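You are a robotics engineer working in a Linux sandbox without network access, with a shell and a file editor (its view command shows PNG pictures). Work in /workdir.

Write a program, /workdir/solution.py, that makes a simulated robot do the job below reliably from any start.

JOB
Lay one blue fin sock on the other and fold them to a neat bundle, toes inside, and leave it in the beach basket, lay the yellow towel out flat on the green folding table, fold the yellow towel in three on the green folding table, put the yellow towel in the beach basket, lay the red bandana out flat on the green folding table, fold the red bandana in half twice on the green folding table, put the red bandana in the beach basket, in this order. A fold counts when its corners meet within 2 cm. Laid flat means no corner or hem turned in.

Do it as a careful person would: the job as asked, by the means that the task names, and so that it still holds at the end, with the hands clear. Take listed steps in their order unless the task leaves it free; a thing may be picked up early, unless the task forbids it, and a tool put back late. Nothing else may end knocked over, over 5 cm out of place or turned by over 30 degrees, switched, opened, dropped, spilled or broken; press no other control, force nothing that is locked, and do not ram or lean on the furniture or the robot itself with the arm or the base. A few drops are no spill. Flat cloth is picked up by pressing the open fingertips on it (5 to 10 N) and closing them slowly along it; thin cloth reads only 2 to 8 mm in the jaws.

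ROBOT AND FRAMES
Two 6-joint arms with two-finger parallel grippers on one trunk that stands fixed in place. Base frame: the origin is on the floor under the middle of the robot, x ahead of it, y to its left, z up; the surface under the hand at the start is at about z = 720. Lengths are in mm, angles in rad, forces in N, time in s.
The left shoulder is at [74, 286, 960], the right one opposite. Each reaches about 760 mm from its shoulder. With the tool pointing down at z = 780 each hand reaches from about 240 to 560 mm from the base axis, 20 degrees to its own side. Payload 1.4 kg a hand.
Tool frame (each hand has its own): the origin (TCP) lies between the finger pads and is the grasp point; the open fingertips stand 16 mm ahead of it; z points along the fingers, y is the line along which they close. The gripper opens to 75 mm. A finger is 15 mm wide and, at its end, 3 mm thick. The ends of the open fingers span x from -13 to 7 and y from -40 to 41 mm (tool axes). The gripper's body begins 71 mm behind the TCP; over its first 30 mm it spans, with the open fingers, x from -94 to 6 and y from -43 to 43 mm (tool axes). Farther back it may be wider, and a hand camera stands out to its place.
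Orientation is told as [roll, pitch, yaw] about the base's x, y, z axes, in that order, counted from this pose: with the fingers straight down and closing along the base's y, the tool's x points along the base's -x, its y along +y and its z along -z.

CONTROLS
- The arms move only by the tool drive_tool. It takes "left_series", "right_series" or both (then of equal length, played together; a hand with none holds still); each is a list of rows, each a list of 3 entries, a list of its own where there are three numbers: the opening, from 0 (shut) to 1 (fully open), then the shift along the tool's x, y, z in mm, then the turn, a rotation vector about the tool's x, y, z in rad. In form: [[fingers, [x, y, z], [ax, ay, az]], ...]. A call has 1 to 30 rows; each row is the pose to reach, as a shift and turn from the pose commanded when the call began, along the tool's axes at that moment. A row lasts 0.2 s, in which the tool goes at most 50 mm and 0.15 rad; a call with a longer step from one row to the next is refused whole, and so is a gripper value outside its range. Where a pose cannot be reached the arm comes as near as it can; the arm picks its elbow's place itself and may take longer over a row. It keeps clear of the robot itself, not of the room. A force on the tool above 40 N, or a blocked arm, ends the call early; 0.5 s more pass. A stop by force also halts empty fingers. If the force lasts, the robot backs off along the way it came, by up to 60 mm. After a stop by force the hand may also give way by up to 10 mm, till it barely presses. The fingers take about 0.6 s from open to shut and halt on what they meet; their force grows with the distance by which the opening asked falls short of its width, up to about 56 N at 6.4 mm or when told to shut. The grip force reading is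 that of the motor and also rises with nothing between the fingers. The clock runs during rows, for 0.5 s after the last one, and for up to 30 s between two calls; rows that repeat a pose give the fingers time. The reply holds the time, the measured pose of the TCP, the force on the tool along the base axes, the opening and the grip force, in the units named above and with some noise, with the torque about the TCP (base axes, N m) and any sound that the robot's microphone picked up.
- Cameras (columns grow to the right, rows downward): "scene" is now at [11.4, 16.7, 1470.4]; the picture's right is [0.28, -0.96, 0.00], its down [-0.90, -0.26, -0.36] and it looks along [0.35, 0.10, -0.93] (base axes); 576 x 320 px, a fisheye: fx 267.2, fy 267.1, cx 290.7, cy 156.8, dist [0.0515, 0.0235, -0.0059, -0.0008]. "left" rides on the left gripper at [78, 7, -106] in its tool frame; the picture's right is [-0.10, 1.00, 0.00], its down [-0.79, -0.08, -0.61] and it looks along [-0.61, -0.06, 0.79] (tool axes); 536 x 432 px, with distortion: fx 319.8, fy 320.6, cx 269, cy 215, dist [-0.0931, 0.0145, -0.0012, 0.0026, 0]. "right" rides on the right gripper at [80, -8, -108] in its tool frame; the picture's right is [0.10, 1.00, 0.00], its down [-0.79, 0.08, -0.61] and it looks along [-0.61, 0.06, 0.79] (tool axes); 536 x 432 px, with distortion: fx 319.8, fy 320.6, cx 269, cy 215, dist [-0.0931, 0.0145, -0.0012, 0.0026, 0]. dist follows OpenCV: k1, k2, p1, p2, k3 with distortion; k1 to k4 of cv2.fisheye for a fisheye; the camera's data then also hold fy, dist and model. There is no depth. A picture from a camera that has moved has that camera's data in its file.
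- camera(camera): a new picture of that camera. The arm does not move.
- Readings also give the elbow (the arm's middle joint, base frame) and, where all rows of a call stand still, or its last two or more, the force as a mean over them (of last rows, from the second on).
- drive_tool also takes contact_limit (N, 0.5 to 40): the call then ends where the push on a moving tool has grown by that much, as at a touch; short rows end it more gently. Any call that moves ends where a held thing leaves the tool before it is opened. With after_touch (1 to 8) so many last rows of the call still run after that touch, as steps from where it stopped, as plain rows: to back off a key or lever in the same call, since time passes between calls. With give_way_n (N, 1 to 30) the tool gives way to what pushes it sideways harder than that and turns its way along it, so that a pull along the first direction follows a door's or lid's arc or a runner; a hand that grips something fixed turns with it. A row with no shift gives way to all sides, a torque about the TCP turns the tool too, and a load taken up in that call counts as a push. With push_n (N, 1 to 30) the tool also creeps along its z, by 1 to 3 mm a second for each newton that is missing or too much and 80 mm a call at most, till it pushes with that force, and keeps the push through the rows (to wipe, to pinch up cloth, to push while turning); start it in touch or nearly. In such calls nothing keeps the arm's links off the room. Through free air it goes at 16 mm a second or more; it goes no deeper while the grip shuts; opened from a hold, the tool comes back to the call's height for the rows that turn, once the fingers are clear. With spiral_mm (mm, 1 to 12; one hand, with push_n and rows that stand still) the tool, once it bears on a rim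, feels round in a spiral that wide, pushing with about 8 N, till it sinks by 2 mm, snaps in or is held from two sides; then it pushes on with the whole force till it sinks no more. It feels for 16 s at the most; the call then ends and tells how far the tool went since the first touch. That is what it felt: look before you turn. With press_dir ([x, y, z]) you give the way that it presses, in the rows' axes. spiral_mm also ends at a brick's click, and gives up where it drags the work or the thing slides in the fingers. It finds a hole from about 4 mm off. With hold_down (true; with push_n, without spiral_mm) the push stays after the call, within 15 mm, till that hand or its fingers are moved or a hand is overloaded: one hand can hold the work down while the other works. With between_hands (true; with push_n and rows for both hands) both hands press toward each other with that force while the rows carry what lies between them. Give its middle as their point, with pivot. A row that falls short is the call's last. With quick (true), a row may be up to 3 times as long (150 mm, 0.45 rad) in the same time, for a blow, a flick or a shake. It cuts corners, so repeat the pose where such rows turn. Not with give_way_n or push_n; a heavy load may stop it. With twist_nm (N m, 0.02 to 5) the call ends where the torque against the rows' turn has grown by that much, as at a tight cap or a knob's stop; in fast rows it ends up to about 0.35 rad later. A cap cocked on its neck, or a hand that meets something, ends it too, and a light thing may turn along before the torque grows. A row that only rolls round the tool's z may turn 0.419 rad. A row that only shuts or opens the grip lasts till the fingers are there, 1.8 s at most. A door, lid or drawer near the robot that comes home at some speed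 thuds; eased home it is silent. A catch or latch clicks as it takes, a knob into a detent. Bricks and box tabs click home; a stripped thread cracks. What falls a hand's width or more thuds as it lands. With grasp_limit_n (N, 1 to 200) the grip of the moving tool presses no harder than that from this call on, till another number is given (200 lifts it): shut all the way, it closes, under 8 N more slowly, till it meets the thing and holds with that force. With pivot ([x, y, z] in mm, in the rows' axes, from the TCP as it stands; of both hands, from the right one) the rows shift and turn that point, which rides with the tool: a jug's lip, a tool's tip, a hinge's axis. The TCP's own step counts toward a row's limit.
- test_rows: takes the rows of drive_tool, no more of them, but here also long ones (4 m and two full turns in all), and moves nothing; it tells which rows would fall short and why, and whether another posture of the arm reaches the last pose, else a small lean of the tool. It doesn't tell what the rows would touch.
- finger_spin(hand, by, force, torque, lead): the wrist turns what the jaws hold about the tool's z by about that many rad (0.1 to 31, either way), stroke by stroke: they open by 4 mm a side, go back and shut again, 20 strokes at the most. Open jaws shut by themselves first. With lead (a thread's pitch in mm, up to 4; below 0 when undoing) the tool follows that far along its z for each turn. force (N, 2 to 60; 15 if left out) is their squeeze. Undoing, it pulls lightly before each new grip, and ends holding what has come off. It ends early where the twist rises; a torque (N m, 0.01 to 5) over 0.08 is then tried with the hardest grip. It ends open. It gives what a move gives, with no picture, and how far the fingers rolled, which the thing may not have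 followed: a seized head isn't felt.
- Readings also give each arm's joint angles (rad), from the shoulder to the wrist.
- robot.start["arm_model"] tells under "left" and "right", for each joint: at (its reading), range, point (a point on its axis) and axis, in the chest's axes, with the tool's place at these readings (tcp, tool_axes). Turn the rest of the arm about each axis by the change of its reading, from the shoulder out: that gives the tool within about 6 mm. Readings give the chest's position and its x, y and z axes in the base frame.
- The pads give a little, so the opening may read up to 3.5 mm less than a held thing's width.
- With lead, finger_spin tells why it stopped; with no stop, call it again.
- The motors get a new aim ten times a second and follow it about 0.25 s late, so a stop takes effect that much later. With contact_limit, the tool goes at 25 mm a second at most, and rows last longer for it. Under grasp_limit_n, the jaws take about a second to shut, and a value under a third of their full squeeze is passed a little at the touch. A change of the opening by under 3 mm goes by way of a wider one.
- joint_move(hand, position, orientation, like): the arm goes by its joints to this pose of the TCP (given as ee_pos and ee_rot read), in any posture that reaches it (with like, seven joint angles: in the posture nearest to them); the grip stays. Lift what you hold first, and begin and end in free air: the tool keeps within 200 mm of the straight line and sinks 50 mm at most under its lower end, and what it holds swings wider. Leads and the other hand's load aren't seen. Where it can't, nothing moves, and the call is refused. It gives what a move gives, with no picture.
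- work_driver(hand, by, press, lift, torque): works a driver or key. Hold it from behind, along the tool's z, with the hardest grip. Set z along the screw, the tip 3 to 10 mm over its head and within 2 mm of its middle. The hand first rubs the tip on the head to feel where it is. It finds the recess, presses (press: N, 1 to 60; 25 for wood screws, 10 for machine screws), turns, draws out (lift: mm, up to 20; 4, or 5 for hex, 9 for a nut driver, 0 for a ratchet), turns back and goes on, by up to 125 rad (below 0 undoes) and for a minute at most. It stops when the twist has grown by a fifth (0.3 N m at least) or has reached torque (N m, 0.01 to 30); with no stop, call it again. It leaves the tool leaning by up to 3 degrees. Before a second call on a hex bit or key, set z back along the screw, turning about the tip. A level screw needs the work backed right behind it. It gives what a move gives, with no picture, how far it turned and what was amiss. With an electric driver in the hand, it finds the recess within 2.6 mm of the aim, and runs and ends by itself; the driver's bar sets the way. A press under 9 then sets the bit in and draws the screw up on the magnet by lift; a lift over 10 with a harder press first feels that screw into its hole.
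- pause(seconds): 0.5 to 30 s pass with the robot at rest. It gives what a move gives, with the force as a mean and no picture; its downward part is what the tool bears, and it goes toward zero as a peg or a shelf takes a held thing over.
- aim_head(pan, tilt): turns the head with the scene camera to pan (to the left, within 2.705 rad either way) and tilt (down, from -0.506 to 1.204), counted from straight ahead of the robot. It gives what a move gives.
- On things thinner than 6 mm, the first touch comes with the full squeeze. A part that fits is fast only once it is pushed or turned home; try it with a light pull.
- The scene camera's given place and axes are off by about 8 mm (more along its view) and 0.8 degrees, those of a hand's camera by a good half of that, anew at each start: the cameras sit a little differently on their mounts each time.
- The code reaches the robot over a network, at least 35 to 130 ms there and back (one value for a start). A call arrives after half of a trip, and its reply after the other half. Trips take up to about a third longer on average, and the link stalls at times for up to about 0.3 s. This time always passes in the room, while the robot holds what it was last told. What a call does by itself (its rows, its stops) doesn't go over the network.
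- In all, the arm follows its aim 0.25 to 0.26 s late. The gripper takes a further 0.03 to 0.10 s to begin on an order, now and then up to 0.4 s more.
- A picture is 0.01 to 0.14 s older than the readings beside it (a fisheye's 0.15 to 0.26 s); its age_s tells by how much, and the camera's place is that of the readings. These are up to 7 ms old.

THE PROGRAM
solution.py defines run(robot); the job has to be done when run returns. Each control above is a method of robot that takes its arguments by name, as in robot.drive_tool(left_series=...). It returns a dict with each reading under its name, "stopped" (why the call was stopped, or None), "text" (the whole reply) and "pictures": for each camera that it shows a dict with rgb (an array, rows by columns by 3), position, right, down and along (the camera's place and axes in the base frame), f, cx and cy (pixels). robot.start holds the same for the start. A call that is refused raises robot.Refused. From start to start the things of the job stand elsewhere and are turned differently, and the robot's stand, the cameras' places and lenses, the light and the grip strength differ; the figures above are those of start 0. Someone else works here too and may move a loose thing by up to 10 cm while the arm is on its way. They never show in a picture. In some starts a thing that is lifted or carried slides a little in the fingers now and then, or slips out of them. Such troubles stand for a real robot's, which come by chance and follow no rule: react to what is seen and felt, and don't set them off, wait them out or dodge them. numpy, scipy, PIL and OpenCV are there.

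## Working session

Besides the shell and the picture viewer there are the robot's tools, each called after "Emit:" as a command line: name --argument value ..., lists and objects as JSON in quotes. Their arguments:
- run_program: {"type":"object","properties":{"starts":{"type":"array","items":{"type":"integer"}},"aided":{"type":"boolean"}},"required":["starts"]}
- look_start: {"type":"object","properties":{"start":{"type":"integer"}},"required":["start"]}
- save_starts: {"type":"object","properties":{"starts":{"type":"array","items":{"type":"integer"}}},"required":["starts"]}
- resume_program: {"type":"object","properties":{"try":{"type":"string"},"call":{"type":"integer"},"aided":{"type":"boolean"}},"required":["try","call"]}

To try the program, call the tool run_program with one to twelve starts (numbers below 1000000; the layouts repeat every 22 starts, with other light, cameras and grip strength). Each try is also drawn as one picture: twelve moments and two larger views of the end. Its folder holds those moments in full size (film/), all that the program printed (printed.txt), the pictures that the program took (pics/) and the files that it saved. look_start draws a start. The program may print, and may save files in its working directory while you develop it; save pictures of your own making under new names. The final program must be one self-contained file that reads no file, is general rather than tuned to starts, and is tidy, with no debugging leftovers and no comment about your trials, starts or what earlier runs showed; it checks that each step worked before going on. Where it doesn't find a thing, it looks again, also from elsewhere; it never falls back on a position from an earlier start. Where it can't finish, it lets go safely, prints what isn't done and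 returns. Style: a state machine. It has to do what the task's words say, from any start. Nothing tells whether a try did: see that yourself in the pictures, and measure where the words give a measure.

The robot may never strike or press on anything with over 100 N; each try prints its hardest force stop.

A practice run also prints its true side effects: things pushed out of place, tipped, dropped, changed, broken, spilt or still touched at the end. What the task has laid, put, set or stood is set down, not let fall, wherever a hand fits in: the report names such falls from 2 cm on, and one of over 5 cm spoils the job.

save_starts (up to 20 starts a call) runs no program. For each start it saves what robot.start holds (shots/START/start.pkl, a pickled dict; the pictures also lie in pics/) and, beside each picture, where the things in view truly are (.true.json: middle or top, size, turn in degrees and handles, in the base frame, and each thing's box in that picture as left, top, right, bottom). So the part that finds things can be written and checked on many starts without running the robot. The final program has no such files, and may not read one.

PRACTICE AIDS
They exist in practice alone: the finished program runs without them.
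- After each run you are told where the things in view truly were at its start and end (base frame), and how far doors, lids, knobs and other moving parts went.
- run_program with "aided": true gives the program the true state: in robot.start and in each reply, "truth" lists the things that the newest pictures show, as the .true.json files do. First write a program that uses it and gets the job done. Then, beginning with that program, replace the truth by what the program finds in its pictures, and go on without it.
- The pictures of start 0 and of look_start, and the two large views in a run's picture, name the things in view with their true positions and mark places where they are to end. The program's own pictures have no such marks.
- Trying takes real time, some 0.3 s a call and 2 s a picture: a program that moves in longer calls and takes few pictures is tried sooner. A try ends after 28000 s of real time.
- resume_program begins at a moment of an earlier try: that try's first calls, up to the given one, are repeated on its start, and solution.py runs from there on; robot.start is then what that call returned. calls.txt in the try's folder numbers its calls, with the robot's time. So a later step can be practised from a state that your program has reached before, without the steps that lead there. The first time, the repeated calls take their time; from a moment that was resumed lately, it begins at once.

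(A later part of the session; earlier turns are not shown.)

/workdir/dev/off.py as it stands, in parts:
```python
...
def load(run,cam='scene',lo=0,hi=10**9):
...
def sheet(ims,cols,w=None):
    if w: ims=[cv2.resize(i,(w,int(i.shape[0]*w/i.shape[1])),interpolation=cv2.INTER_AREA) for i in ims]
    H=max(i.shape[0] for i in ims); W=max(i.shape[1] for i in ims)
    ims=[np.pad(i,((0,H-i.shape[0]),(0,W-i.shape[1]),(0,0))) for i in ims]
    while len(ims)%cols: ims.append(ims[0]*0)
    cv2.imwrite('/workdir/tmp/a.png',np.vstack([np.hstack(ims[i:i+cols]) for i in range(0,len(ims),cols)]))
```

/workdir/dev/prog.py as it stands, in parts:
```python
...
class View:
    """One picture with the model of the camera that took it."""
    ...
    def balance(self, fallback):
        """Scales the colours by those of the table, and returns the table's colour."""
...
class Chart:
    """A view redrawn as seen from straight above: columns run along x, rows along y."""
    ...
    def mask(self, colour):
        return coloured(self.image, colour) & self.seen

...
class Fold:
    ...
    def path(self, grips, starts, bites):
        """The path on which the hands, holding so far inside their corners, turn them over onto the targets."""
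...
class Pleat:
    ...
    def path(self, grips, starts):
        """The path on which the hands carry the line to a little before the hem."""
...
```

```bash
cd /workdir && cat runs/070_start13/printed.txt | tail -20; cat runs/070_start13/calls.txt | cut -c1-150; cat src/f_bench.py
```

```text
1 2.5 s drive_tool
2 3.2 s joint_move
3 4.0 s joint_move
4 5.9 s aim_head
5 6.9 s pause
6 7.0 s camera
7 8.9 s aim_head
8 9.9 s pause
9 10.0 s camera
10 11.5 s aim_head
11 12.5 s pause
12 12.6 s camera
# ---------------------------------------------------------------- the table and what the hands do on it

TRAVEL_HEIGHT = 150.0
PINCH_FORCE = 6.0
SLIDE_FORCE = 4.0
SLIDE_STRETCH = 8.0


def run_through(flags, index):
    """The first and last index of the longest run of true flags that comes near index."""
    labels, count = ndimage.label(flags)
    runs = [np.nonzero(labels == i + 1)[0] for i in range(count)]
    runs = [run for run in runs if run[0] - 30 < index < run[-1] + 30 and len(run) > 100]
    if not runs:
        raise Setback("the green table is not in view")
    return max(runs, key=len)[[0, -1]]


def find_table(chart, basket):
    """The table's top, as far as it is seen, up to the basket's outer side."""
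    green = chart.mask("green")
    cloths = grown(chart.mask("blue") | chart.mask("yellow") | chart.mask("red"), 3)
    share = green.astype(float) / np.maximum((chart.seen & ~cloths | green)[abs(chart.grid[:, 0, 1]) < 400].sum(0), 60)
    xs, ys = chart.grid[0, :, 0], chart.grid[:, 0, 1]
    near, far = run_through(share[abs(ys) < 400].sum(0) > 0.3, np.searchsorted(xs, 400))
    side = np.sign(basket.centre[1])
    covered = (green | (basket.inside(chart.grid) > -25))[:, near:far].mean(1) > 0.15
    right, left = run_through(covered & (side * ys < (side * basket.corners()[:, 1]).max()), np.searchsorted(ys, 0))
    low, high = np.array([xs[near], ys[right]]), np.array([xs[far], ys[left]])
    return Rect((low + high) / 2, 0.0, high - low)


def rim_lines(chart):
    """How much each cell of a chart looks like a piece of the basket's thin teal rim."""
    r, g, b = cv2.GaussianBlur(chart.image, (0, 0), 1).transpose(2, 0, 1)
    teal = (b - r) / (r + g + b + 0.3) * chart.seen
    ridges = np.clip(cv2.morphologyEx(teal, cv2.MORPH_TOPHAT, disc(12 / chart.step)), 0, 0.15)
    return cv2.GaussianBlur(ridges, (0, 0), 4 / chart.step) * shrunk(chart.seen, 3)


def find_basket(chart):
    """The basket's rim round its weave, on a chart drawn at the rim's height."""
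    rim = rim_lines(chart)
    weave = shrunk(grown(chart.mask("tan"), 1), 1)
    parts = pieces(grown(shrunk(weave, 20 / chart.step), 20 / chart.step), 45000 / chart.step**2)
    guesses = [Rect.around(chart.grid[part]) for part in parts]
    fits = [fitted_rim(chart, rim, guess) for guess in guesses if guess.size.max() < 600]
    strength, basket = max(fits, key=lambda fit: fit[0], default=(0.0, None))
    note("rim", [round(f[0], 3) for f in fits])  # dbg
    if strength < 0.08:
        raise Setback("the basket is not in view")
    return basket


def fitted_rim(chart, rim, guess):
    """Moves each side of a guessed rectangle onto the strongest line beside it."""
    best = (-1.0, None)
    shifts = np.arange(-20, 36, 2.0)
    for angle in guess.angle + np.radians(np.arange(-4, 4.1, 0.5)):
        axes = Rect(guess.centre, angle, guess.size).axes
        total, sides = 0.0, np.zeros((2, 2))
        for i, j in itertools.product(range(2), range(2)):
            offsets = (2 * j - 1) * (guess.size[i] / 2 + shifts)
            along = np.linspace(-0.4, 0.4, 60)[:, None] * guess.size[1 - i] * axes[1 - i]
            strength = chart.at(rim, guess.centre + offsets[:, None, None] * axes[i] + along).mean(1)
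            total, sides[i, j] = total + strength.max(), offsets[strength.argmax()]
        if total > best[0]:
            best = total, Rect(guess.centre + sides.mean(1) @ axes, angle, sides[:, 1] - sides[:, 0])
    return best


def matched_rim(chart, basket):
    """The basket moved to where its rim shows on a chart, if that is clearly elsewhere."""
    rim, best = np.float32(rim_lines(chart)), (-1.0, basket)
    reach = int(np.linalg.norm(basket.size) / 2 / chart.step) + 2
    for angle in basket.angle + np.radians(np.arange(-24, 24.1, 1.0)):
        stamp = np.zeros((2 * reach + 1,) * 2, np.float32)
        cv2.polylines(stamp, [np.int32(np.round(Rect((0, 0), angle, basket.size).corners() / chart.step + reach))], True, 1)
        _, score, _, cell = cv2.minMaxLoc(cv2.matchTemplate(rim, stamp / stamp.sum(), cv2.TM_CCORR))
        if score > best[0]:
            best = score, Rect(chart.low + chart.step * (np.array(cell) + reach), angle, basket.size)
    before = rim[abs(basket.inside(chart.grid)) < chart.step / 2].mean()
    note("basket", before * 100, best[0] * 100, best[1].centre - basket.centre, best[1].angle - basket.angle)  # dbg
    return best[1] if best[0] > max(0.015, 1.5 * before) else basket


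class Bench:
    """The table, the basket, and the basic handgrips."""

    RIM_HEIGHT = 40.0

    def __init__(self, rig):
        self.rig = rig
        self.table = None
        self.basket = None

    @property
    def near(self):
        """The x from which on things lie on the table and in view."""
        return max(self.table.corners()[0][0], 200.0)

    @property
    def middle(self):
        """The y of the middle of the working space."""
        return self.midway(275.0)

    @property
    def basket_hand(self):
        return "left" if self.basket.centre[1] > 0 else "right"

    def midway(self, room):
        """The y nearest to between the arms that leaves so much room toward the table's end and the basket."""
        right, left = self.table.corners()[[0, 2], 1]
        if self.basket_hand == "right":
            right = self.basket.corners()[:, 1].max()
        else:
            left = self.basket.corners()[:, 1].min()
        return float(np.clip(0.0, right + room, left - room))

    def by_basket(self, ahead, aside):
        """The place so far from the basket's middle, ahead and away from the robot's middle."""
        return self.basket.centre + np.array([ahead, aside * SIDE[self.basket_hand]]) @ self.basket.axes

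    def nook(self):
        """Where the socks go, ahead and aside: into the basket's far outer corner, or its near inner one if that is out of reach."""
        places = (120, 72), (70, 72), (-118, -68)
        return next((place for place in places if dist(self.by_basket(*place), ARM_BASE[self.basket_hand]) < 655), places[-1])

    def over_rim(self, hand, pose):
        """The pose, raised as far as is needed to keep the gripper's body off the basket's rim."""
        if pose is None:
            raise Setback("the basket is out of reach")
        balls = pose_balls(hand, pose)[1:len(TOOL_BALLS)]
        beside = abs(self.basket.inside(balls[:, :2]))
        lows = balls[:, 2] - np.sqrt(np.maximum((balls[:, 3] + 6)**2 - beside**2, 0))
        lowest_point = lows[beside < balls[:, 3] + 6].min(initial=math.inf)
        return altered(pose, rise=max(0.0, TABLE_Z + self.RIM_HEIGHT - lowest_point))

    # -- getting about

    def travel(self, goals, clearance=TRAVEL_HEIGHT):
        """Takes empty hands to these poses, over everything that lies on the table and clear of each other."""
        starts = {hand: self.rig.pose(hand) for hand in HANDS}
        for paths in plan_travel(starts, {**starts, **goals}, clearance):
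            self.rig.move(paths, speed=420.0, turn_rate=1.3, quick=True)

    def roomy(self, hand, pose):
        """Whether the arm keeps to the room over the table, or to the robot's own width."""
        reach = 560.0 if self.table is None else max(560.0, (SIDE[hand] * self.table.corners()[:, 1]).max() + 25)
        balls = pose_balls(hand, pose)
        return (SIDE[hand] * balls[:, 1] + np.minimum(balls[:, 3], 54)).max() < reach

    def parking(self, hand, bearing):
        """The arm drawn in, and swung outward by up to this angle."""
        poses = [stance(hand, ARM_BASE[hand] + 270 * direction(angle * SIDE[hand]), 215, gap=50)
                 for angle in np.arange(bearing, min(bearing, 0.3) - 0.05, -0.1)]
        return next((pose for pose in poses if self.roomy(hand, pose)), poses[-1])

    def park(self, hands=HANDS, wide=False):
        """Swings the arms out of the head camera's view of the table's middle."""
        self.travel({hand: self.parking(hand, 1.2 if wide else 0.55) for hand in hands})
        for hand in hands:
            self.rig.anchor(hand)

    # -- looking

    def overview(self, pan=0.0, height=3.0):
        low, _, high, _ = self.table.corners(margin=30)
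        return Chart(self.rig.look_from_head(pan), low, high, 2.0, height)

    def survey(self):
        """Finds the table and the basket."""
        self.park(wide=True)
        views = [self.rig.look_from_head(pan) for pan in (0.6, -0.6, 0.0)][::-1]
        level, at_rim = ([Chart(view, (120, -1150), (1050, 1150), 3.0, height) for view in views]
                         for height in (0.0, self.RIM_HEIGHT))
        for charts in (level, at_rim):
            for other in charts[1:]:
                charts[0].complete_with(other)
        self.basket = find_basket(at_rim[0])
        self.table = find_table(level[0], self.basket)
        note("table", self.table.centre, self.table.size, "basket", self.basket.centre, self.basket.size, self.basket.angle)  # dbg
        show("survey", at_rim[0], [self.basket.corners(), self.table.corners()])  # dbg

    def track_basket(self):
        """Looks where the basket stands now, from the hand beside it and from the head; returns the hand's view."""
        hand, centre = self.basket_hand, self.basket.centre
        views = [self.rig.look_from_head(0.6 * SIDE[hand]), self.rig.look_from_hand(hand)]
        wide, close = (Chart(view, centre - 390, centre + 390, 3.0, self.RIM_HEIGHT) for view in views)
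        wide.complete_with(close)
        self.basket = matched_rim(wide, self.basket)
        show("track", wide, [self.basket.corners()])  # dbg
        return views[1]

    def look_into_basket(self, colour):
        """The patches of this colour in and round the basket, as a hand's camera sees them from above."""
        hand, centre = self.basket_hand, self.basket.centre
        poses = (self.viewpoint(hand, centre + back * unit(ARM_BASE[hand] - centre), height)
                 for back in sorted(range(-100, 300, 20), key=abs) for height in (340.0, 300.0, 260.0))
        self.travel({hand: self.over_rim(hand, next((pose for pose in poses if pose is not None), None))})
        chart = Chart(self.track_basket(), centre - 330, centre + 330, 2.0, 18.0)
        return chart.patches(colour, 2000, self.off_weave(chart) & (self.table.inside(chart.grid) > -10))

    def off_weave(self, chart):
        """The cells of a chart that show something else than the basket's weave, which may pass for yellow."""
        return chart.seen & ~(chart.mask("weave") & (self.basket.inside(chart.grid) > -50))

    def on_table(self, chart):
        """The cells of a chart that show the table's top rather than the basket or the floor."""
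        rim = self.basket.corners(margin=6)
        lean = 1 + self.RIM_HEIGHT / 700
        shadow = cv2.convexHull(np.vstack([rim, rim * lean]).astype(np.float32))[:, 0]
        return (self.table.inside(chart.grid) > -8) & ~chart.polygon(shadow) & chart.seen

    def close_look(self, hand, xy, radius=150.0, height=3.0):
        return Chart(self.rig.look_from_hand(hand), xy - radius, xy + radius, 1.0, height)

    def viewpoint(self, hand, target, height=200.0, twist=0.0):
        """A pose from which the hand's camera sees the target clear of the fingers."""
        yaw = outward(hand, target) + twist
        for tilt in np.arange(-0.25, 1.0, 0.05):
            camera = tool_axes([0, 0, 0, 0.0, tilt, 0.0, 0]) @ [75.0, 0.0, -123.0]
            back = (height + camera[2]) * math.tan(tilt + 0.36) + camera[0]
            pose = stance(hand, target - back * direction(yaw), height, yaw, tilt, JAW, max_tilt=tilt, min_tilt=tilt)
            if pose is not None:
                return pose
        return None

    def calibrate(self):
        """Matches the hands to the head camera, by the socks' outlines and light touches on the table."""
        rig = self.rig
        self.park(wide=True)
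        rig.mounts["scene"] = np.zeros(6)
        scene = rig.look_from_head()
        chart = Chart(scene, *self.table.corners()[[0, 2]], 2.0, Calibration.LEVEL - TABLE_Z)
        socks = chart.patches("blue", 8000, self.on_table(chart))
        if not socks:
            raise Setback("the socks are not in view")
        calibration = Calibration(scene, socks)
        middle = np.mean([sock.centre for sock in socks], axis=0)
        bare = chart.grid[chart.depth(grown(chart.mask("green"), 2) & self.on_table(chart)) > 60][::7]
        for hand in HANDS:
            arm = rig.arms[hand]
            shots = [(middle, 260, 0.0), (middle, 230, -0.8), (middle, 230, 0.8), (middle - [70, 0], 130, 0.0),
                     (middle + [90, 0], 150, 0.4 * SIDE[hand]), (middle, 190, -0.3 * SIDE[hand]), (middle, 330, 0.0)]
            poses = [self.viewpoint(hand, *shot) for shot in shots]
            for pose in [pose for pose in poses if pose is not None][:5]:
                self.travel({hand: pose}, clearance=130)
                rig.wait(0.5)
                calibration.add_picture(arm, rig.snapshot(hand), "blue")
            for wish, tilt in (((280, 130 * SIDE[hand]), 0.0), ((570, 130 * SIDE[hand]), 0.45)):
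                spots = (stance(hand, xy, 25, tilt=tilt, max_tilt=PINCH_TILT, gap=10)
                         for xy in bare[np.argsort(dist(bare, wish))][:300])
                pose = next((pose for pose in spots if pose is not None), None)
                if pose is not None:
                    self.travel({hand: pose})
                    if self.touch(hand, pose):
                        calibration.add_touch(arm)
            self.park([hand])
        if calibration.solve() > 3.0:
            raise Setback("the cameras do not agree on where the socks lie")
        calibration.apply(rig)

    def set_up(self):
        self.survey()
        self.calibrate()
        self.survey()
        return DONE

    def touch(self, hand, pose):
        """Lowers the fingertips until the table holds them up."""
        for height in (-5, -12, -19, -26):
            self.rig.move({hand: altered(pose, height=height)}, speed=60)
            level = self.rig.arms[hand].tip()[2]
            if level - (TABLE_Z + height) > 9:
                return True
        return False

    # -- gripping

    def settle(self, goals, speed=120.0, tolerance=1.5):
        """Moves to these poses and takes out the sideways error that the joints' friction leaves."""
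        self.rig.move({hand: [altered(goal, rise=25), goal] for hand, goal in goals.items()}, speed)
        errors = {hand: goal[:2] - self.rig.arms[hand].tip()[:2] for hand, goal in goals.items()}
        return {hand: altered(goal, goal[:2] + np.clip(errors[hand], -8, 8) * (dist(errors[hand], 0) > tolerance))
                for hand, goal in goals.items()}

    def press(self, poses, thickness, force):
        """Sets the fingertips on the cloth under these poses and presses on it."""
        poses = self.settle({hand: altered(pose, height=thickness + 10) for hand, pose in poses.items()})
        poses = {hand: altered(pose, height=thickness / 2) for hand, pose in poses.items()}
        self.rig.move({hand: [pose, pressing(hand, pose, force)] for hand, pose in poses.items()}, speed=55)

    def slide(self, paths, thickness):
        """Presses the fingertips on the cloth and takes it along these paths, keeping it taut between two hands."""
        if len(paths) == 2:
            paths = {hand: [altered(pose, pose[:2] + stretch * unit(pose[:2] - other[:2])) for pose, other, stretch
                            in zip(path, paths[OTHER[hand]], np.linspace(0, SLIDE_STRETCH, len(path)))]
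                     for hand, path in paths.items()}
        self.travel({hand: altered(path[0], height=HOVER) for hand, path in paths.items()})
        self.press({hand: path[0] for hand, path in paths.items()}, thickness, SLIDE_FORCE)
        self.rig.move({hand: [pressing(hand, pose, SLIDE_FORCE) for pose in path] for hand, path in paths.items()}, speed=80)
        self.rig.move({hand: [path[-1], altered(path[-1], height=HOVER)] for hand, path in paths.items()}, speed=130)

    def pinch(self, poses, thickness, shifts):
        """Presses the open fingertips on the cloth under these poses and closes them slowly along it."""
        rig = self.rig
        self.press(poses, thickness, PINCH_FORCE)
        note("pinch", {h: (rig.arms[h].tip().round(), rig.arms[h].force, round(rig.pose(h)[Z] - TABLE_Z)) for h in poses}, level=2)  # dbg
        try:
            rig.play({hand: [altered(rig.pose(hand), rig.pose(hand)[:2] + (1 - share) * shifts[hand], gap=share * pose[GAP])
                             for share in (0.72, 0.45, 0.2, 0.0)] for hand, pose in poses.items()})
        except Setback:
            rig.play({hand: [altered(rig.pose(hand), gap=0.0)] for hand in poses})
        note("  width", {h: rig.arms[h].width for h in poses}, level=2)  # dbg

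    def release(self, hands, gap=30.0):
        """Opens the hands and lifts them off."""
        opened = {hand: altered(self.rig.pose(hand), gap=min(JAW, self.rig.arms[hand].width + gap)) for hand in hands}
        self.rig.move(opened, speed=70)
        self.rig.move({hand: altered(pose, rise=45) for hand, pose in opened.items()}, speed=120)

    def smooth_out(self, ways, sweep=38.0):
        """Lets go with the inner fingers keeping still, and strokes the pinched cloth outward these ways."""
        arms = self.rig.arms
        stroke = [{hand: altered(arms[hand].pose, gap=arms[hand].width + 22) for hand in ways}]
        for out in np.linspace(0, sweep, 5):
            places = {hand: np.maximum(pose[:2] + (pose[GAP] / 2 + out) * ways[hand], [PLATE_FRONT + 62, -math.inf])
                      for hand, pose in stroke[0].items()}
            try:
                poses = {hand: arms[hand].leaned_into_reach(altered(pose, places[hand])) for hand, pose in stroke[0].items()}
            except Setback:
                break
            if len(poses) == 2 and arms_gap(poses) < min(ARMS_APART, arms_gap(stroke[0])) - 5:
                break
            stroke.append(poses)
        first, last = ({hand: altered(pose, rise=pose[GAP] / 2 * abs(math.sin(pose[ROLL]))) for hand, pose in poses.items()}
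                       for poses in (stroke[:2][-1], stroke[-1]))
        self.rig.move(first, speed=60)
        self.rig.move(last, speed=70)
        self.rig.move({hand: [altered(last[hand], rise=25), altered(first[hand], rise=45, gap=JAW)] for hand in ways}, speed=130)

    def part_arms(self):
        """Swings the arms a little away from each other if they have come close."""
        poses = {hand: self.rig.pose(hand) for hand in HANDS}
        if arms_gap(poses) < ARMS_APART + 10:
            for hand, pose in poses.items():
                pose[:2] = ARM_BASE[hand] + turned(pose[:2] - ARM_BASE[hand], 0.15 * SIDE[hand])
                pose[Z:TILT] += 15, 0.15 * SIDE[hand]
            self.rig.move(poses, speed=100)

    def let_go(self):
        """Lays down whatever the hands hold, on the table or in the basket below them, and opens them."""
        rig, paths = self.rig, {}
        shut = [hand for hand in HANDS if rig.pose(hand)[GAP] < 1]
        for hand in shut:
            pose = rig.pose(hand)
            height = pose[Z] - TABLE_Z
            if height < 200 and self.basket.inside(pose[:2]) > -40:
                paths[hand] = [altered(pose, height=min(height, self.RIM_HEIGHT + 10))]
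            elif height > 30:
                y = np.clip(pose[Y], self.middle - 200, self.middle + 200) if height > 200 else pose[Y]
                x = np.clip(pose[X] - 0.4 * height, min(pose[X], 290), 600)
                paths[hand] = [poise(hand, (pose[X], y), height, pose[YAW], lean_of(pose)),
                               poise(hand, (x, y), 20, pose[YAW], lean_of(pose) * (height < 150))]
        try:
            if any(rig.arms[hand].holds() for hand in paths):
                rig.move(paths, speed=180)
        finally:
            self.part_arms()
            if shut:
                self.release(shut)
```

```bash
cd /workdir && cat src/b_vision.py
```

```text
# ---------------------------------------------------------------- pictures

TABLE_COLOUR = np.array([0.68, 1.0, 0.85], np.float32)


def disc(radius):
    size = 2 * max(1, int(round(radius))) + 1
    return cv2.getStructuringElement(cv2.MORPH_ELLIPSE, (size, size))


def grown(mask, radius):
    return cv2.dilate(mask.astype(np.uint8), disc(radius)) > 0


def shrunk(mask, radius):
    return cv2.erode(mask.astype(np.uint8), disc(radius)) > 0


def pieces(mask, least):
    """The connected parts of a mask with at least so many pixels, largest first."""
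    count, labels, stats, _ = cv2.connectedComponentsWithStats(mask.astype(np.uint8))
    order = sorted(range(1, count), key=lambda i: -stats[i, cv2.CC_STAT_AREA])
    return [labels == i for i in order if stats[i, cv2.CC_STAT_AREA] >= least]


def coloured(image, name):
    """Which pixels have this colour, in an image scaled so that the table shows as TABLE_COLOUR."""
    r, g, b = image[..., 0], image[..., 1], image[..., 2]
    if name == "green":
        return (g > 1.14 * r) & (g < 2.3 * r + 0.05) & (b < 1.03 * g) & (b > 0.62 * g) & (g > 0.22)
    if name == "blue":
        return (b > 1.3 * g + 0.03) & (b > 1.8 * r + 0.05)
    if name == "yellow":
        return (r > 0.92 * g) & (r < 1.55 * g) & (b < 0.66 * g - 0.03) & (g > 0.25)
    if name == "red":
        return (r > 1.55 * g + 0.04) & (r > 1.6 * b + 0.04) & (b > 0.62 * g - 0.04)
    if name == "white":
        return (r > 0.9 * g) & (r > 0.9 * b) & (r > 0.85)
    if name == "tan":
        return (r > 1.0 * g) & (r < 1.8 * g) & (b < 0.75 * g) & (g > 0.1)
    if name == "weave":
        return (r > 0.92 * g) & (r < 1.6 * g) & (b < 0.75 * g) & ((b > 0.45 * g) | (g - b < 0.42))
    return (image.max(-1) < 0.55) & (image.max(-1) - image.min(-1) < 0.09)


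class View:
    """One picture with the model of the camera that took it."""

    def __init__(self, picture):
        self.rgb = np.ascontiguousarray(picture["rgb"], dtype=np.uint8)
        self.origin = np.array(picture["position"], float)
        self.axes = np.array([picture[k] for k in ("right", "down", "along")], float).T
        self.focal = np.array([picture["f"], picture.get("fy", picture["f"])], float)
        self.centre = np.array([picture["cx"], picture["cy"]], float)
        self.fisheye = picture.get("model") == "fisheye"
        self.lens = np.array(picture.get("dist", np.zeros(5)), float)
        self.image = None
        self.hidden = np.zeros(self.rgb.shape[:2], bool)

    def balance(self, fallback):
        """Scales the colours by those of the table, and returns the table's colour."""
        rows, cols = np.mgrid[2:self.rgb.shape[0]:6, 2:self.rgb.shape[1]:6].reshape(2, -1)
        x, y = self.on_plane(np.column_stack([cols, rows]), TABLE_Z).T
        samples = self.rgb[rows, cols].astype(np.float32)
        r, g, b = samples.T
        table = ((g > 1.17 * r) & (g < 2.1 * r) & (b < 1.12 * g) & (b > 0.65 * g) & (g > 40)
                 & (x > 150) & (x < 850) & (abs(y) < 700))
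        colour = np.median(samples[table], axis=0) if table.sum() > 120 else fallback
        self.image = self.rgb.astype(np.float32) * (TABLE_COLOUR / colour).astype(np.float32)
        return colour

    def remounted(self, mount):
        """This view with the camera shifted (mm) and turned (mrad) along its own axes."""
        view = copy.copy(self)
        view.origin = self.origin + self.axes @ mount[:3]
        view.axes = self.axes @ spin(mount[3:] / 1000)
        return view

    def pixels(self, points):
        """Where points of the base frame show; far outside the picture if they do not."""
        local = (np.asarray(points, float) - self.origin) @ self.axes
        x, y, z = local[..., 0], local[..., 1], local[..., 2]
        k = self.lens
        if self.fisheye:
            r = np.maximum(np.hypot(x, y), 1e-9)
            t = np.arctan2(r, z)
            t2 = t * t
            scale = t * (1 + t2 * (k[0] + t2 * (k[1] + t2 * (k[2] + t2 * k[3])))) / r
            u, v, seen = x * scale, y * scale, t < 1.45
        else:
            depth = np.maximum(z, 1e-3)
            x, y = x / depth, y / depth
            r2 = np.minimum(x * x + y * y, 4.0)
            scale = 1 + r2 * (k[0] + r2 * (k[1] + r2 * k[4]))
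            u = x * scale + 2 * k[2] * x * y + k[3] * (r2 + 2 * x * x)
            v = y * scale + k[2] * (r2 + 2 * y * y) + 2 * k[3] * x * y
            seen = r2 < 2.2
        return np.where(seen[..., None], np.stack([u, v], -1) * self.focal + self.centre, -1e4)

    def rays(self, pixels):
        pixels = np.asarray(pixels, float).reshape(-1, 1, 2)
        matrix = np.array([[self.focal[0], 0, self.centre[0]], [0, self.focal[1], self.centre[1]], [0, 0, 1]])
        undistort = cv2.fisheye.undistortPoints if self.fisheye else cv2.undistortPoints
        flat = undistort(pixels, matrix, self.lens).reshape(-1, 2)
        return np.column_stack([flat, np.ones(len(flat))]) @ self.axes.T

    def on_plane(self, pixels, z):
        rays = self.rays(pixels)
        return self.origin[:2] + rays[:, :2] * ((z - self.origin[2]) / np.minimum(rays[:, 2:], -1e-3))


class Chart:
    """A view redrawn as seen from straight above: columns run along x, rows along y."""

    def __init__(self, view, low, high, step, height=3.0):
        self.low, self.step = np.array(low, float), step
        xs, ys = (np.arange(low[i], high[i], step) for i in range(2))
        self.grid = np.stack(np.meshgrid(xs, ys), -1)
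        level = np.full(self.grid.shape[:2] + (1,), TABLE_Z + height)
        where = view.pixels(np.concatenate([self.grid, level], -1)).astype(np.float32)
        self.image = cv2.remap(view.image, where, None, cv2.INTER_LINEAR)
        self.seen = cv2.remap((~view.hidden).astype(np.float32), where, None, cv2.INTER_LINEAR) > 0.99

    def complete_with(self, other):
        fresh = other.seen & ~self.seen
        self.image[fresh] = other.image[fresh]
        self.seen |= fresh

    def mask(self, colour):
        return coloured(self.image, colour) & self.seen

    def cells(self, xy):
        return (np.asarray(xy, float) - self.low) / self.step

    def at(self, layer, xy):
        """The values of a layer of this chart at points of the table."""
        cells = np.round(self.cells(xy)).astype(int)
        return layer[np.clip(cells[..., 1], 0, layer.shape[0] - 1), np.clip(cells[..., 0], 0, layer.shape[1] - 1)]

    def polygon(self, corners):
        layer = np.zeros(self.seen.shape, np.uint8)
        cv2.fillPoly(layer, [np.round(self.cells(corners)).astype(np.int32)], 1)
        return layer > 0

    def depth(self, mask):
        """How many mm each cell lies inside the mask."""
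        return cv2.distanceTransform(mask.astype(np.uint8), cv2.DIST_L2, 5) * self.step

    def patches(self, colour, least, within=None):
        """The pieces of cloth of this colour, with their white pattern, from an area of least mm2 on."""
        allowed = self.seen if within is None else within
        mask = self.mask(colour) & allowed
        if colour != "blue":
            core = grown(shrunk(mask, 2 / self.step), 2 / self.step)
            mask = core | (self.mask("white") & allowed & grown(core, 26 / self.step))
            bridged = shrunk(grown(mask, 9 / self.step), 9 / self.step)
            mask |= bridged & ~self.mask("green") & self.seen
        mask = grown(shrunk(mask, 2 / self.step), 2 / self.step)
        found = [ndimage.binary_fill_holes(part) for part in pieces(mask, least / self.step**2)]
        return [Patch(self, part) for part in found if (part & self.mask(colour)).sum() > 0.3 * part.sum()]


class Patch:
    """The outline of a thing on a chart: points counter-clockwise, 2 mm apart."""

    SPACING = 2.0

    def __init__(self, chart, mask):
        self.chart, self.mask = chart, mask
        self.area = mask.sum() * chart.step**2
        self.centre = chart.grid[mask].mean(0)
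        contour = max(cv2.findContours(mask.astype(np.uint8), cv2.RETR_EXTERNAL, cv2.CHAIN_APPROX_NONE)[0], key=len)
        ring = contour[:, 0].astype(float)[::1 if cv2.contourArea(contour, True) > 0 else -1]
        ring = ndimage.gaussian_filter1d(chart.low + chart.step * ring, 1.0, axis=0, mode="wrap")
        ring = np.vstack([ring, ring[:1]])
        run = np.r_[0, np.cumsum(dist(ring[1:], ring[:-1]))]
        marks = np.linspace(0, run[-1], max(8, int(run[-1] / self.SPACING)), endpoint=False)
        ring = np.column_stack([np.interp(marks, run, ring[:, i]) for i in range(2)])
        self.normals = -perp(unit(np.roll(ring, -2, 0) - np.roll(ring, 2, 0)))
        self.outline = ring + 0.5 * chart.step * self.normals
        self.real = chart.at(shrunk(chart.seen, 3 / chart.step + 1), self.outline)
        inner = (self.outline > chart.low + 4) & (self.outline < chart.grid[-1, -1] - 4)
        self.real &= inner.all(1)

    def cells(self):
        return self.chart.grid[self.mask]

    def farthest(self, way):
        return self.outline[np.argmax(self.outline @ way)]

    def corners(self, leg=34.0, widest=2.3):
        """The places where the outline comes to a point."""
        ring, count = self.outline, len(self.outline)
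        k = int(leg / self.SPACING)
        before, after = unit(ring - np.roll(ring, k, 0)), unit(np.roll(ring, -k, 0) - ring)
        turn = np.arctan2((perp(before) * after).sum(1), (before * after).sum(1))
        peaks = (turn == ndimage.maximum_filter1d(turn, k, mode="wrap")) & (turn > math.pi - widest)
        peaks &= ndimage.minimum_filter1d(self.real, k, mode="wrap")
        return [Corner(*(ring[(i + way * np.arange(count // 2)) % count] for way in (1, -1)), k)
                for i in np.nonzero(peaks)[0] if count > 4 * k]


class Corner:
    """A point of an outline, with the two straight edges that leave it."""

    def __init__(self, onward, backward, k):
        self.edges, self.lengths, anchors, self.crook = [], [], [], 0.0
        for side in (onward, backward):
            leg = side[3:k + 1]
            way = np.linalg.eigh(np.cov(leg.T))[1][:, 1]
            way = way * np.sign(way @ (leg[-1] - leg[0]))
            off = abs((side - leg.mean(0)) @ perp(way))
            strays = np.nonzero(off[k:] > 3 + 0.16 * np.arange(len(off) - k))[0]
            self.edges.append(way)
            self.lengths.append(Patch.SPACING * (k + strays[0] if len(strays) else len(side)))
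            self.crook = max(self.crook, off[3:k + 1].max())
            anchors.append(leg.mean(0))
        self.angle = math.acos(np.clip(self.edges[0] @ self.edges[1], -1, 1))
        self.inward = unit(self.edges[0] + self.edges[1])
        normals = perp(self.edges)
        meet = np.linalg.lstsq(normals, (normals * anchors).sum(1), rcond=None)[0]
        self.blunt = float(dist(meet, onward[0]))
        self.point = meet if self.blunt < 7 else onward[0]

    def squareness(self):
        """How much this looks like one of the cloth's own corners lying free, from 0 to 1."""
        flaws = (self.angle - math.pi / 2) / 0.3, self.crook / 2.5, self.blunt / 9
        return math.exp(-0.5 * sum(flaw**2 for flaw in flaws))


class Rect:
    """A rectangle on the table: its middle, the heading of its first side, and its two sizes."""

    def __init__(self, centre, angle, size):
        self.centre, self.angle, self.size = np.array(centre, float), angle, np.array(size, float)
        self.axes = np.array([direction(angle), perp(direction(angle))])

    @classmethod
    def around(cls, points):
        """The smallest rectangle round the points, its first side the one nearer to the x axis."""
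        centre, size, degrees = cv2.minAreaRect(np.asarray(points, np.float32))
        quarter = round(degrees / 90)
        return cls(centre, math.radians(degrees - 90 * quarter), size[::-1] if quarter % 2 else size)

    def corners(self, margin=0.0):
        signs = np.array([[-1, -1], [1, -1], [1, 1], [-1, 1]])
        return self.centre + (signs * (self.size / 2 + margin)) @ self.axes

    def inside(self, xy):
        """How far points lie inside; negative outside."""
        return (self.size / 2 - abs((np.asarray(xy, float) - self.centre) @ self.axes.T)).min(-1)
```

```bash
cd /workdir && cat dev/common.py; ls runs/070_start13 runs/070_start13/*/ | head -50; cat runs/070_start13/log.txt; cat dev/pk.py dev/mp.py dev/off.py dev/ed.py
```

```text
import debug, traceback, pickle
START=int(os.getcwd().split('start')[-1].split('_')[0]) if 'start' in os.getcwd() else -1
def corners(name): return np.array(debug.truth(name)[0]['own_corners'])
def snap(b,name,pan=0.0):
    c=b.overview(pan); show(name,c,[],[np.array(t['own_corners']) for k in('yellow','red','blue') for t in debug.truth(k) or []]); return c
def setup(robot):
    b=Bench(Rig(robot)); f=f'/workdir/dev/cache/{START}.pkl'
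    if os.path.exists(f):
        b.rig.mounts,E,b.table,b.basket=pickle.load(open(f,'rb')); b.table=Rect(*b.table); b.basket=Rect(*b.basket)
        for h,a in b.rig.arms.items(): a.errors=E[h]; a.resync()
        b.park()
    else:
        b.survey(); b.calibrate(); b.survey()
        pickle.dump((b.rig.mounts,{h:a.errors for h,a in b.rig.arms.items()},*[(r.centre,r.angle,r.size) for r in (b.table,b.basket)]),open(f,'wb'))
    return b
def toss(b,xy,to=None,h=None,z=0):
    to=b.basket.centre-[70,0] if to is None else to
    h=h or ('right' if b.basket.centre[1]<0 else 'left'); p=stance(h,xy,z,gap=60); b.travel({h:altered(p,height=60)}); b.rig.move({h:altered(p,height=z-6)},speed=120); b.rig.play({h:[altered(p,height=z-6,gap=0)]})
    q=stance(h,to,250); b.rig.move({h:[altered(p,height=250,gap=0),q,stance(h,to,60)]},speed=240); b.rig.move({h:altered(b.rig.pose(h),gap=60)})
def run(robot):
    robot=debug.Proxy(robot)
    try: experiment(robot)
    except Exception: note(traceback.format_exc()[-600:].replace('\n',' | ').replace('  ','').replace('^','').replace('~',''))
    note('real',debug.time.time()-debug.S['t0'])
def letgo(b):
    rig=b.rig
    hs=[h for h in HANDS if rig.pose(h)[GAP]<1]
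    if hs:
        if max(rig.pose(h)[2] for h in hs)>760: rig.move({h:poise(h,[np.clip(rig.pose(h)[0]-0.4*(rig.pose(h)[2]-720),260,520),rig.pose(h)[1]],25,rig.pose(h)[3]) for h in hs})
        b.release(hs)
def quad(s):
    return np.array([min((c.point for c,f in s.corners),key=lambda c:dist(c,p)) for p in Rect.around(s.patch.outline).corners()])
def choice(P,i,j,share,twist=-0.5,bite=33.):
    o={0:1,1:0,2:3,3:2} if {i,j} in({0,3},{1,2}) else {0:3,3:0,1:2,2:1}
    return [Spot(P[k],unit(P[k-1]-P[k])+unit(P[(k+1)%4]-P[k]),bite,0.55,True) for k in(i,j)],[P[k]+share*(P[o[k]]-P[k]) for k in (i,j)],twist
def report(sp,tag):
    fab=sp.fabric; s=sp.look(); C=corners(fab.colour); R=Rect.around(s.patch.outline)
    note(tag,'open',debug.truth(fab.colour)[0]['lies_open'],'flat',s.flat(),[round(f,2) for c,f in s.corners],dist(C,np.roll(C,1,0)).round(),R.size.round(),s.patch.area/R.size.prod(),*([C] if s.flat() or 'FOLD' in tag else []))
    return s
def photo(b,xy):
    h='left' if xy[1]>0 else 'right'; b.park([OTHER[h]]); b.travel({h:b.viewpoint(h,np.array(xy[:2]),150)}); b.rig.snapshot(h)
def popq():
    import json
    L=open('/workdir/dev/queue.txt').read().split('\n'); open('/workdir/dev/queue.txt','w').write('\n'.join(L[1:])); open('variant.txt','w').write(L[0]); return eval('dict('+L[0]+')')
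from debug import PICS
V.update(stretch=0,over=0,H=103,slack=8,bump=0.4,t0=0.5,low=7,sweep=35,bite1=(33,45),bite2=(44,56),steady=1,shots=1)
def top(sp,tag):
    s=sp.look(); t=debug.truth(sp.fabric.colour)[0]; C=np.array(t['own_corners']); note(tag,C,t['lies_open'],t['top_z'],Rect.around(s.patch.outline).size)
    ch=Chart(sp.rig.look_from_head(),s.patch.centre-[200,270],s.patch.centre+[200,270],1.0); PICS.append(debug.draw(ch,[],[None,None,C])[...,::-1]); return s
def flush():
    o=[cv2.resize(p,(315,232),interpolation=cv2.INTER_AREA) for p in PICS]; PICS.clear()
    while len(o)%5: o.append(o[0]*0)
    if o: cv2.imwrite('row%03d.png'%debug.S['n'],np.vstack([np.hstack(o[i:i+5]) for i in range(0,len(o),5)])[...,::-1])
def squeeze(rig,s):
    for a in rig.arms.values(): a.shut=s
runs/070_start13:
calls.txt
film
film.png
full.txt
log.txt
meta
pics
printed.txt
solution.py
variant.txt

runs/070_start13/film/:
00_0s.png
01_0s.png
02_6s.png
03_6s.png
04_7s.png
05_7s.png
06_10s.png
07_10s.png
08_13s.png
09_13s.png
10_13s.png
11_13s.png

runs/070_start13/meta/:
0006.pkl
0009.pkl
0012.pkl

runs/070_start13/pics/:
000_left.json
000_left.png
000_right.json
000_right.png
000_scene.json
000_scene.png
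007_scene.json
007_scene.png
010_scene.json
010_scene.png
013_scene.json
013_scene.png
[2 3s] anchor left True [ 0.36  0.66 -1.76]
[3 4s] anchor right True [0.2  0.77 0.43]
[12 12s] rim []
[12 12s] Traceback (most recent call last): | File "solution.py", line 2664, in run | try: experiment(robot) | | File "solution.py", line 2701, in experiment | b=setup(robot); S=job_states(b); st=[] | File "solution.py", line 2655, in setup | b.survey(); b.calibrate(); b.survey() |  | File "solution.py", line 1268, in survey | self.basket = find_basket(at_rim[0]) |  | File "solution.py", line 1139, in find_basket | raise Setback("the basket is not in view") | <run_path>.Setback: the basket is not in view | 
[12 12s] real 14.56
"""pk.py width cols run start:call ... : debug pictures nearest to those calls"""
import sys,cv2,numpy as np,glob
w=int(sys.argv[1]); n=int(sys.argv[2]); out=[]
for a in sys.argv[4:]:
    s,ks=a.split(':')
    for k in ks.split(','):
        fs=sorted(glob.glob(f'/workdir/runs/{sys.argv[3]}_start{s}/dbg/*.jpg'))[::-1]; f=min(fs,key=lambda f:abs(int(f.split('/')[-1].split('_')[1])-int(k)))
        im=cv2.imread(f); H,W=im.shape[:2]
        if W>900: im=im[max(0,H-660):H-30,max(0,W//2-400):W//2+300]
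        elif W>600: im=im[80:-80,50:-50]
        im=cv2.resize(im,(w,int(w*0.9)),interpolation=cv2.INTER_AREA); cv2.putText(im,s+' '+f.split('/')[-1][5:-4],(3,12),0,0.42,(255,255,255),1,cv2.LINE_AA); out.append(im)
while len(out)%n: out.append(out[0]*0)
cv2.imwrite('/workdir/tmp/a.png',np.vstack([np.hstack(out[i:i+n]) for i in range(0,len(out),n)]))
"""mp.py width cols run start:call,call ... : raw pictures nearest to those calls"""
import sys,cv2,numpy as np,glob,pickle
w=int(sys.argv[1]); n=int(sys.argv[2]); out=[]
for a in sys.argv[4:]:
    s,ks=a.split(':')
    for k in ks.split(','):
        f=min(glob.glob(f'/workdir/runs/{sys.argv[3]}_start{s}/meta/*.pkl'),key=lambda f:abs(int(f[-8:-4])-int(k)-.1)); d=pickle.load(open(f,'rb')); im=d['picture']['rgb'][...,::-1]
        im=im[:,80:500] if d['camera']=='scene' else im[:320,50:480]
        im=cv2.resize(im,(w,w*3//4),interpolation=cv2.INTER_AREA); cv2.putText(im,s+' '+f[-7:-4]+d['camera'][0],(3,12),0,0.42,(255,255,255),1,cv2.LINE_AA); out.append(im)
while len(out)%n: out.append(out[0]*0)
cv2.imwrite('/workdir/tmp/a.png',np.vstack([np.hstack(out[i:i+n]) for i in range(0,len(out),n)]))
"""offline access to the pictures of a run"""
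import sys,glob,pickle,os,numpy as np,cv2
sys.path.insert(0,'/workdir/dev')
import debug
from prog import *
def load(run,cam='scene',lo=0,hi=10**9):
    st=int(run.rstrip('/').split('start')[-1].split('_')[0])
    f=run+'/calib.pkl' if os.path.exists(run+'/calib.pkl') else f'/workdir/dev/cache/{st}.pkl'
    mounts,E,table,basket=pickle.load(open(f,'rb'))
    b=Bench(None); b.table=Rect(*table); b.basket=Rect(*basket)
    for f in sorted(glob.glob(run+'/meta/*.pkl')):
        n=int(f[-8:-4])
        if not lo<=n<=hi: continue
        m=pickle.load(open(f,'rb'))
        if m['camera'] not in cam: continue
        if 'rgb' not in m['picture']:
            k=sorted(glob.glob(run+'/meta/*.pkl')).index(f)
            pics=sorted([p for p in glob.glob(run+'/pics/*.png') if not os.path.basename(p).startswith('000')],key=lambda p:int(os.path.basename(p).split('_')[0]))
            pics=pics[len(pics)-len(glob.glob(run+'/meta/*.pkl')):]
            m['picture']['rgb']=cv2.imread(pics[k])[...,::-1]
        v=View(m['picture']); v.balance(np.array([90.,132,112])); c=m['camera']
        if c=='scene': v=v.remounted(mounts['scene'])
        else:
            a=Arm(c,m['reply']); a.errors=E[c]; v=hand_view(v,c,a.joints,a.errors,mounts[c]); v.hidden=gripper_mask(v,*a.frame(),a.width)
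        T={}
        for t in m['truth'] or []:
            if 'own_corners' in t: T.setdefault(t['name'].split()[0],[]).append(t)
        yield n,v,b,T
def chart(v,b,step=2.0,height=3.0):
    low,_,high,_=b.table.corners(margin=30); return Chart(v,low,high,step,height)
def sheet(ims,cols,w=None):
    if w: ims=[cv2.resize(i,(w,int(i.shape[0]*w/i.shape[1])),interpolation=cv2.INTER_AREA) for i in ims]
    H=max(i.shape[0] for i in ims); W=max(i.shape[1] for i in ims)
    ims=[np.pad(i,((0,H-i.shape[0]),(0,W-i.shape[1]),(0,0))) for i in ims]
    while len(ims)%cols: ims.append(ims[0]*0)
    cv2.imwrite('/workdir/tmp/a.png',np.vstack([np.hstack(ims[i:i+cols]) for i in range(0,len(ims),cols)]))
def sub(f,*pairs):
    s=open(f).read()
    for a,b in zip(pairs[::2],pairs[1::2]):
        assert s.count(a)>=1,(f,a); s=s.replace(a,b)
    open(f,'w').write(s)

def cut(f,a,b,new):
    s=open(f).read(); i=s.index(a); j=s.index(b,i) if b else len(s); open(f,'w').write(s[:i]+new+s[j:])
```

```bash
cd /workdir && cat dev/debug.py | head -120; ls dev/cache; cat > tmp/t7.py <<'E'
import sys; sys.path.insert(0,'/workdir/dev')
from off import *
def views(run):
    out=[]
    for f in sorted(glob.glob(run+'/meta/*.pkl'))[:3]:
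        m=pickle.load(open(f,'rb')); v=View(m['picture']); v.balance(np.array([90.,132,112])); out.append(v)
    return out[::-1]
vs=views('runs/070_start13')
ch=[Chart(v,(120,-1150),(1050,1150),3.0,40) for v in vs]
ims=[]
for c in ch[:2]: ims.append(np.uint8(np.clip(c.image*140,0,255))[:400,:,::-1]); ims.append(np.uint8(c.mask('tan')[:400,:,None]*[255,255,255]))
sheet(ims,4)
E
python3 tmp/t7.py
```

```text
"""development aids: log file, annotated pictures, robot proxy"""
import os, time, pickle, numpy as np, cv2
np.set_printoptions(suppress=True, precision=2, linewidth=220)
S = dict(n=0, t=0.0, truth={}, k=0, live=False, t0=time.time(), log=[], quiet=False)
def note(*a, level=1):
    line = '[%d %.0fs] ' % (S['n'], S['t']) + ' '.join(('%.2f' % x) if isinstance(x, (float, np.floating)) else str(x).replace('\n', '') for x in a)
    if not S['live']:
        if level < 2 and not S['quiet']: print(line)
        return
    open('full.txt', 'a').write(line + '\n')
    if level < 2: open('log.txt', 'a').write(line + '\n')
COL = [(255, 0, 255), (255, 255, 0), (0, 140, 255), (255, 255, 255), (0, 0, 0), (0, 255, 0)]
def draw(chart, lines=(), points=(), size=None, text=''):
    im = (chart.image * 130).clip(0, 255).astype('u1')[..., ::-1].copy()
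    im[~chart.seen] = im[~chart.seen] // 2 + np.array([50, 0, 50], 'u1')
    k = chart.step if size is None else size / max(im.shape[:2])
    im = cv2.resize(im, None, fx=k, fy=k, interpolation=cv2.INTER_LINEAR)
    P = lambda p: np.round((chart.cells(np.asarray(p, float)[..., :2]) + 0.5) * k - 0.5).astype(np.int32)
    for i, l in enumerate(lines):
        if l is not None and len(l): cv2.polylines(im, [P(l)], True, COL[i % 6], 1)
    for i, p in enumerate(points):
        if p is not None and len(p):
            for q in np.atleast_2d(p): cv2.circle(im, tuple(int(v) for v in P(q)), 3, COL[i % 6], -1)
    im = np.ascontiguousarray(im.transpose(1, 0, 2)[::-1, ::-1])
    cv2.putText(im, text, (3, 16), 0, 0.55, (255, 255, 255), 1, cv2.LINE_AA)
    return im
def own(name):
    t = truth(name)
    return np.array(t[0]['own_corners']) if t else np.zeros((0, 3))
def nearest(name, p):
    c = own(name)
    if not len(c): return None
    d = np.linalg.norm(c - p, axis=1); return '#%d:%.0f' % (d.argmin(), d.min())
def lowest(name, rig):
    c = own(name)
    return round(max(a.tip()[2] for a in rig.arms.values()) - c[:, 2].min()) if len(c) else None
def show(name, chart, lines=(), points=(), colour=None):
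    points = list(points) + [None] * (2 - len(points)) + [own(colour)]
    if not S['live']:
        S['last'] = draw(chart, lines, points, text=name); return
    os.makedirs('dbg', exist_ok=True); S['k'] += 1
    cv2.imwrite('dbg/%03d_%04d_%s.jpg' % (S['k'], S['n'], name.replace(' ', '_')), draw(chart, lines, points, text='%d %s' % (S['n'], name)))
def truth(name):
    return S['truth'].get(name)
class Proxy:
    def __init__(self, robot, n=0):
        self.r = robot; self.start = robot.start; self.Refused = robot.Refused; S['live'] = True; S['n'] = n; self.last = robot.start
        self.eat(robot.start)
    def eat(self, r):
        if 'time' in r: S['t'] = r['time']; self.last = r
        T = {}
        for t in r.get('truth', []) or []:
            if 'own_corners' in t: T.setdefault(t['name'].split()[0], []).append(t)
        S['truth'].update(T)
    def __getattr__(self, name):
        def f(**kw):
            if time.time() - S['t0'] > V.get('real', 1e9) or os.path.exists('/workdir/dev/STOP'): raise TimeoutError('out of real time')
            r = getattr(self.r, name)(**kw); S['n'] += 1; self.eat(r)
            if r.get('stopped'): note('STOPPED', r['stopped'])
            if name == 'camera':
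                os.makedirs('meta', exist_ok=True)
                c = kw['camera']
                pickle.dump(dict(camera=c, picture=r['pictures'][c], truth=r.get('truth'),
                                 reply={k: v for k, v in self.last.items() if k not in ('pictures', 'text', 'truth')}), open('meta/%04d.pkl' % S['n'], 'wb'))
            else:
                extra = [l for l in r['text'].split('\n') if not l.startswith(('left_', 'right_', 'chest', 'head', 'time', 'stop', 'left joints allow', 'right joints allow'))]
                if extra: note('TEXT', extra)
            return r
        return f
V={}
PICS=[]
def shots(rig,hs=('left','right')):
    if V.get('shots'):
        for h in hs: PICS.append(rig.snapshot(h).rgb[20:330,60:480])
def true_state(colour, points=None):
    t = truth(colour)
    if not t: return ''
    C = np.array(t[0]['own_corners']); s = 'T open %.2f top %d sides %s z %s' % (t[0]['lies_open'], t[0]['top_z'] - 720, np.linalg.norm((C - np.roll(C, 1, 0))[:, :2], axis=1).round(), (C[:, 2] - 720).round())
    if points is not None and t[0]['lies_open'] > 0.9: s += ' in %s' % np.linalg.norm(np.array(points)[:, None] - C[:, :2], axis=-1).min(1).round()
    return s
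def true_local(colour, origin, way):
    t = truth(colour)
    if not t: return ''
    C = np.vstack([k['own_corners'] for k in t]); A = np.array([way, [-way[1], way[0]]])
    return 'T %s top %d' % (np.column_stack([(C[:, :2] - origin) @ A.T, C[:, 2] - 720]).round().astype(int).tolist(), max(k['top_z'] for k in t) - 720)
0.pkl
1.pkl
10.pkl
11.pkl
12.pkl
14.pkl
16.pkl
18.pkl
2.pkl
20.pkl
3.pkl
4.pkl
5.pkl
6.pkl
7.pkl
8.pkl
```

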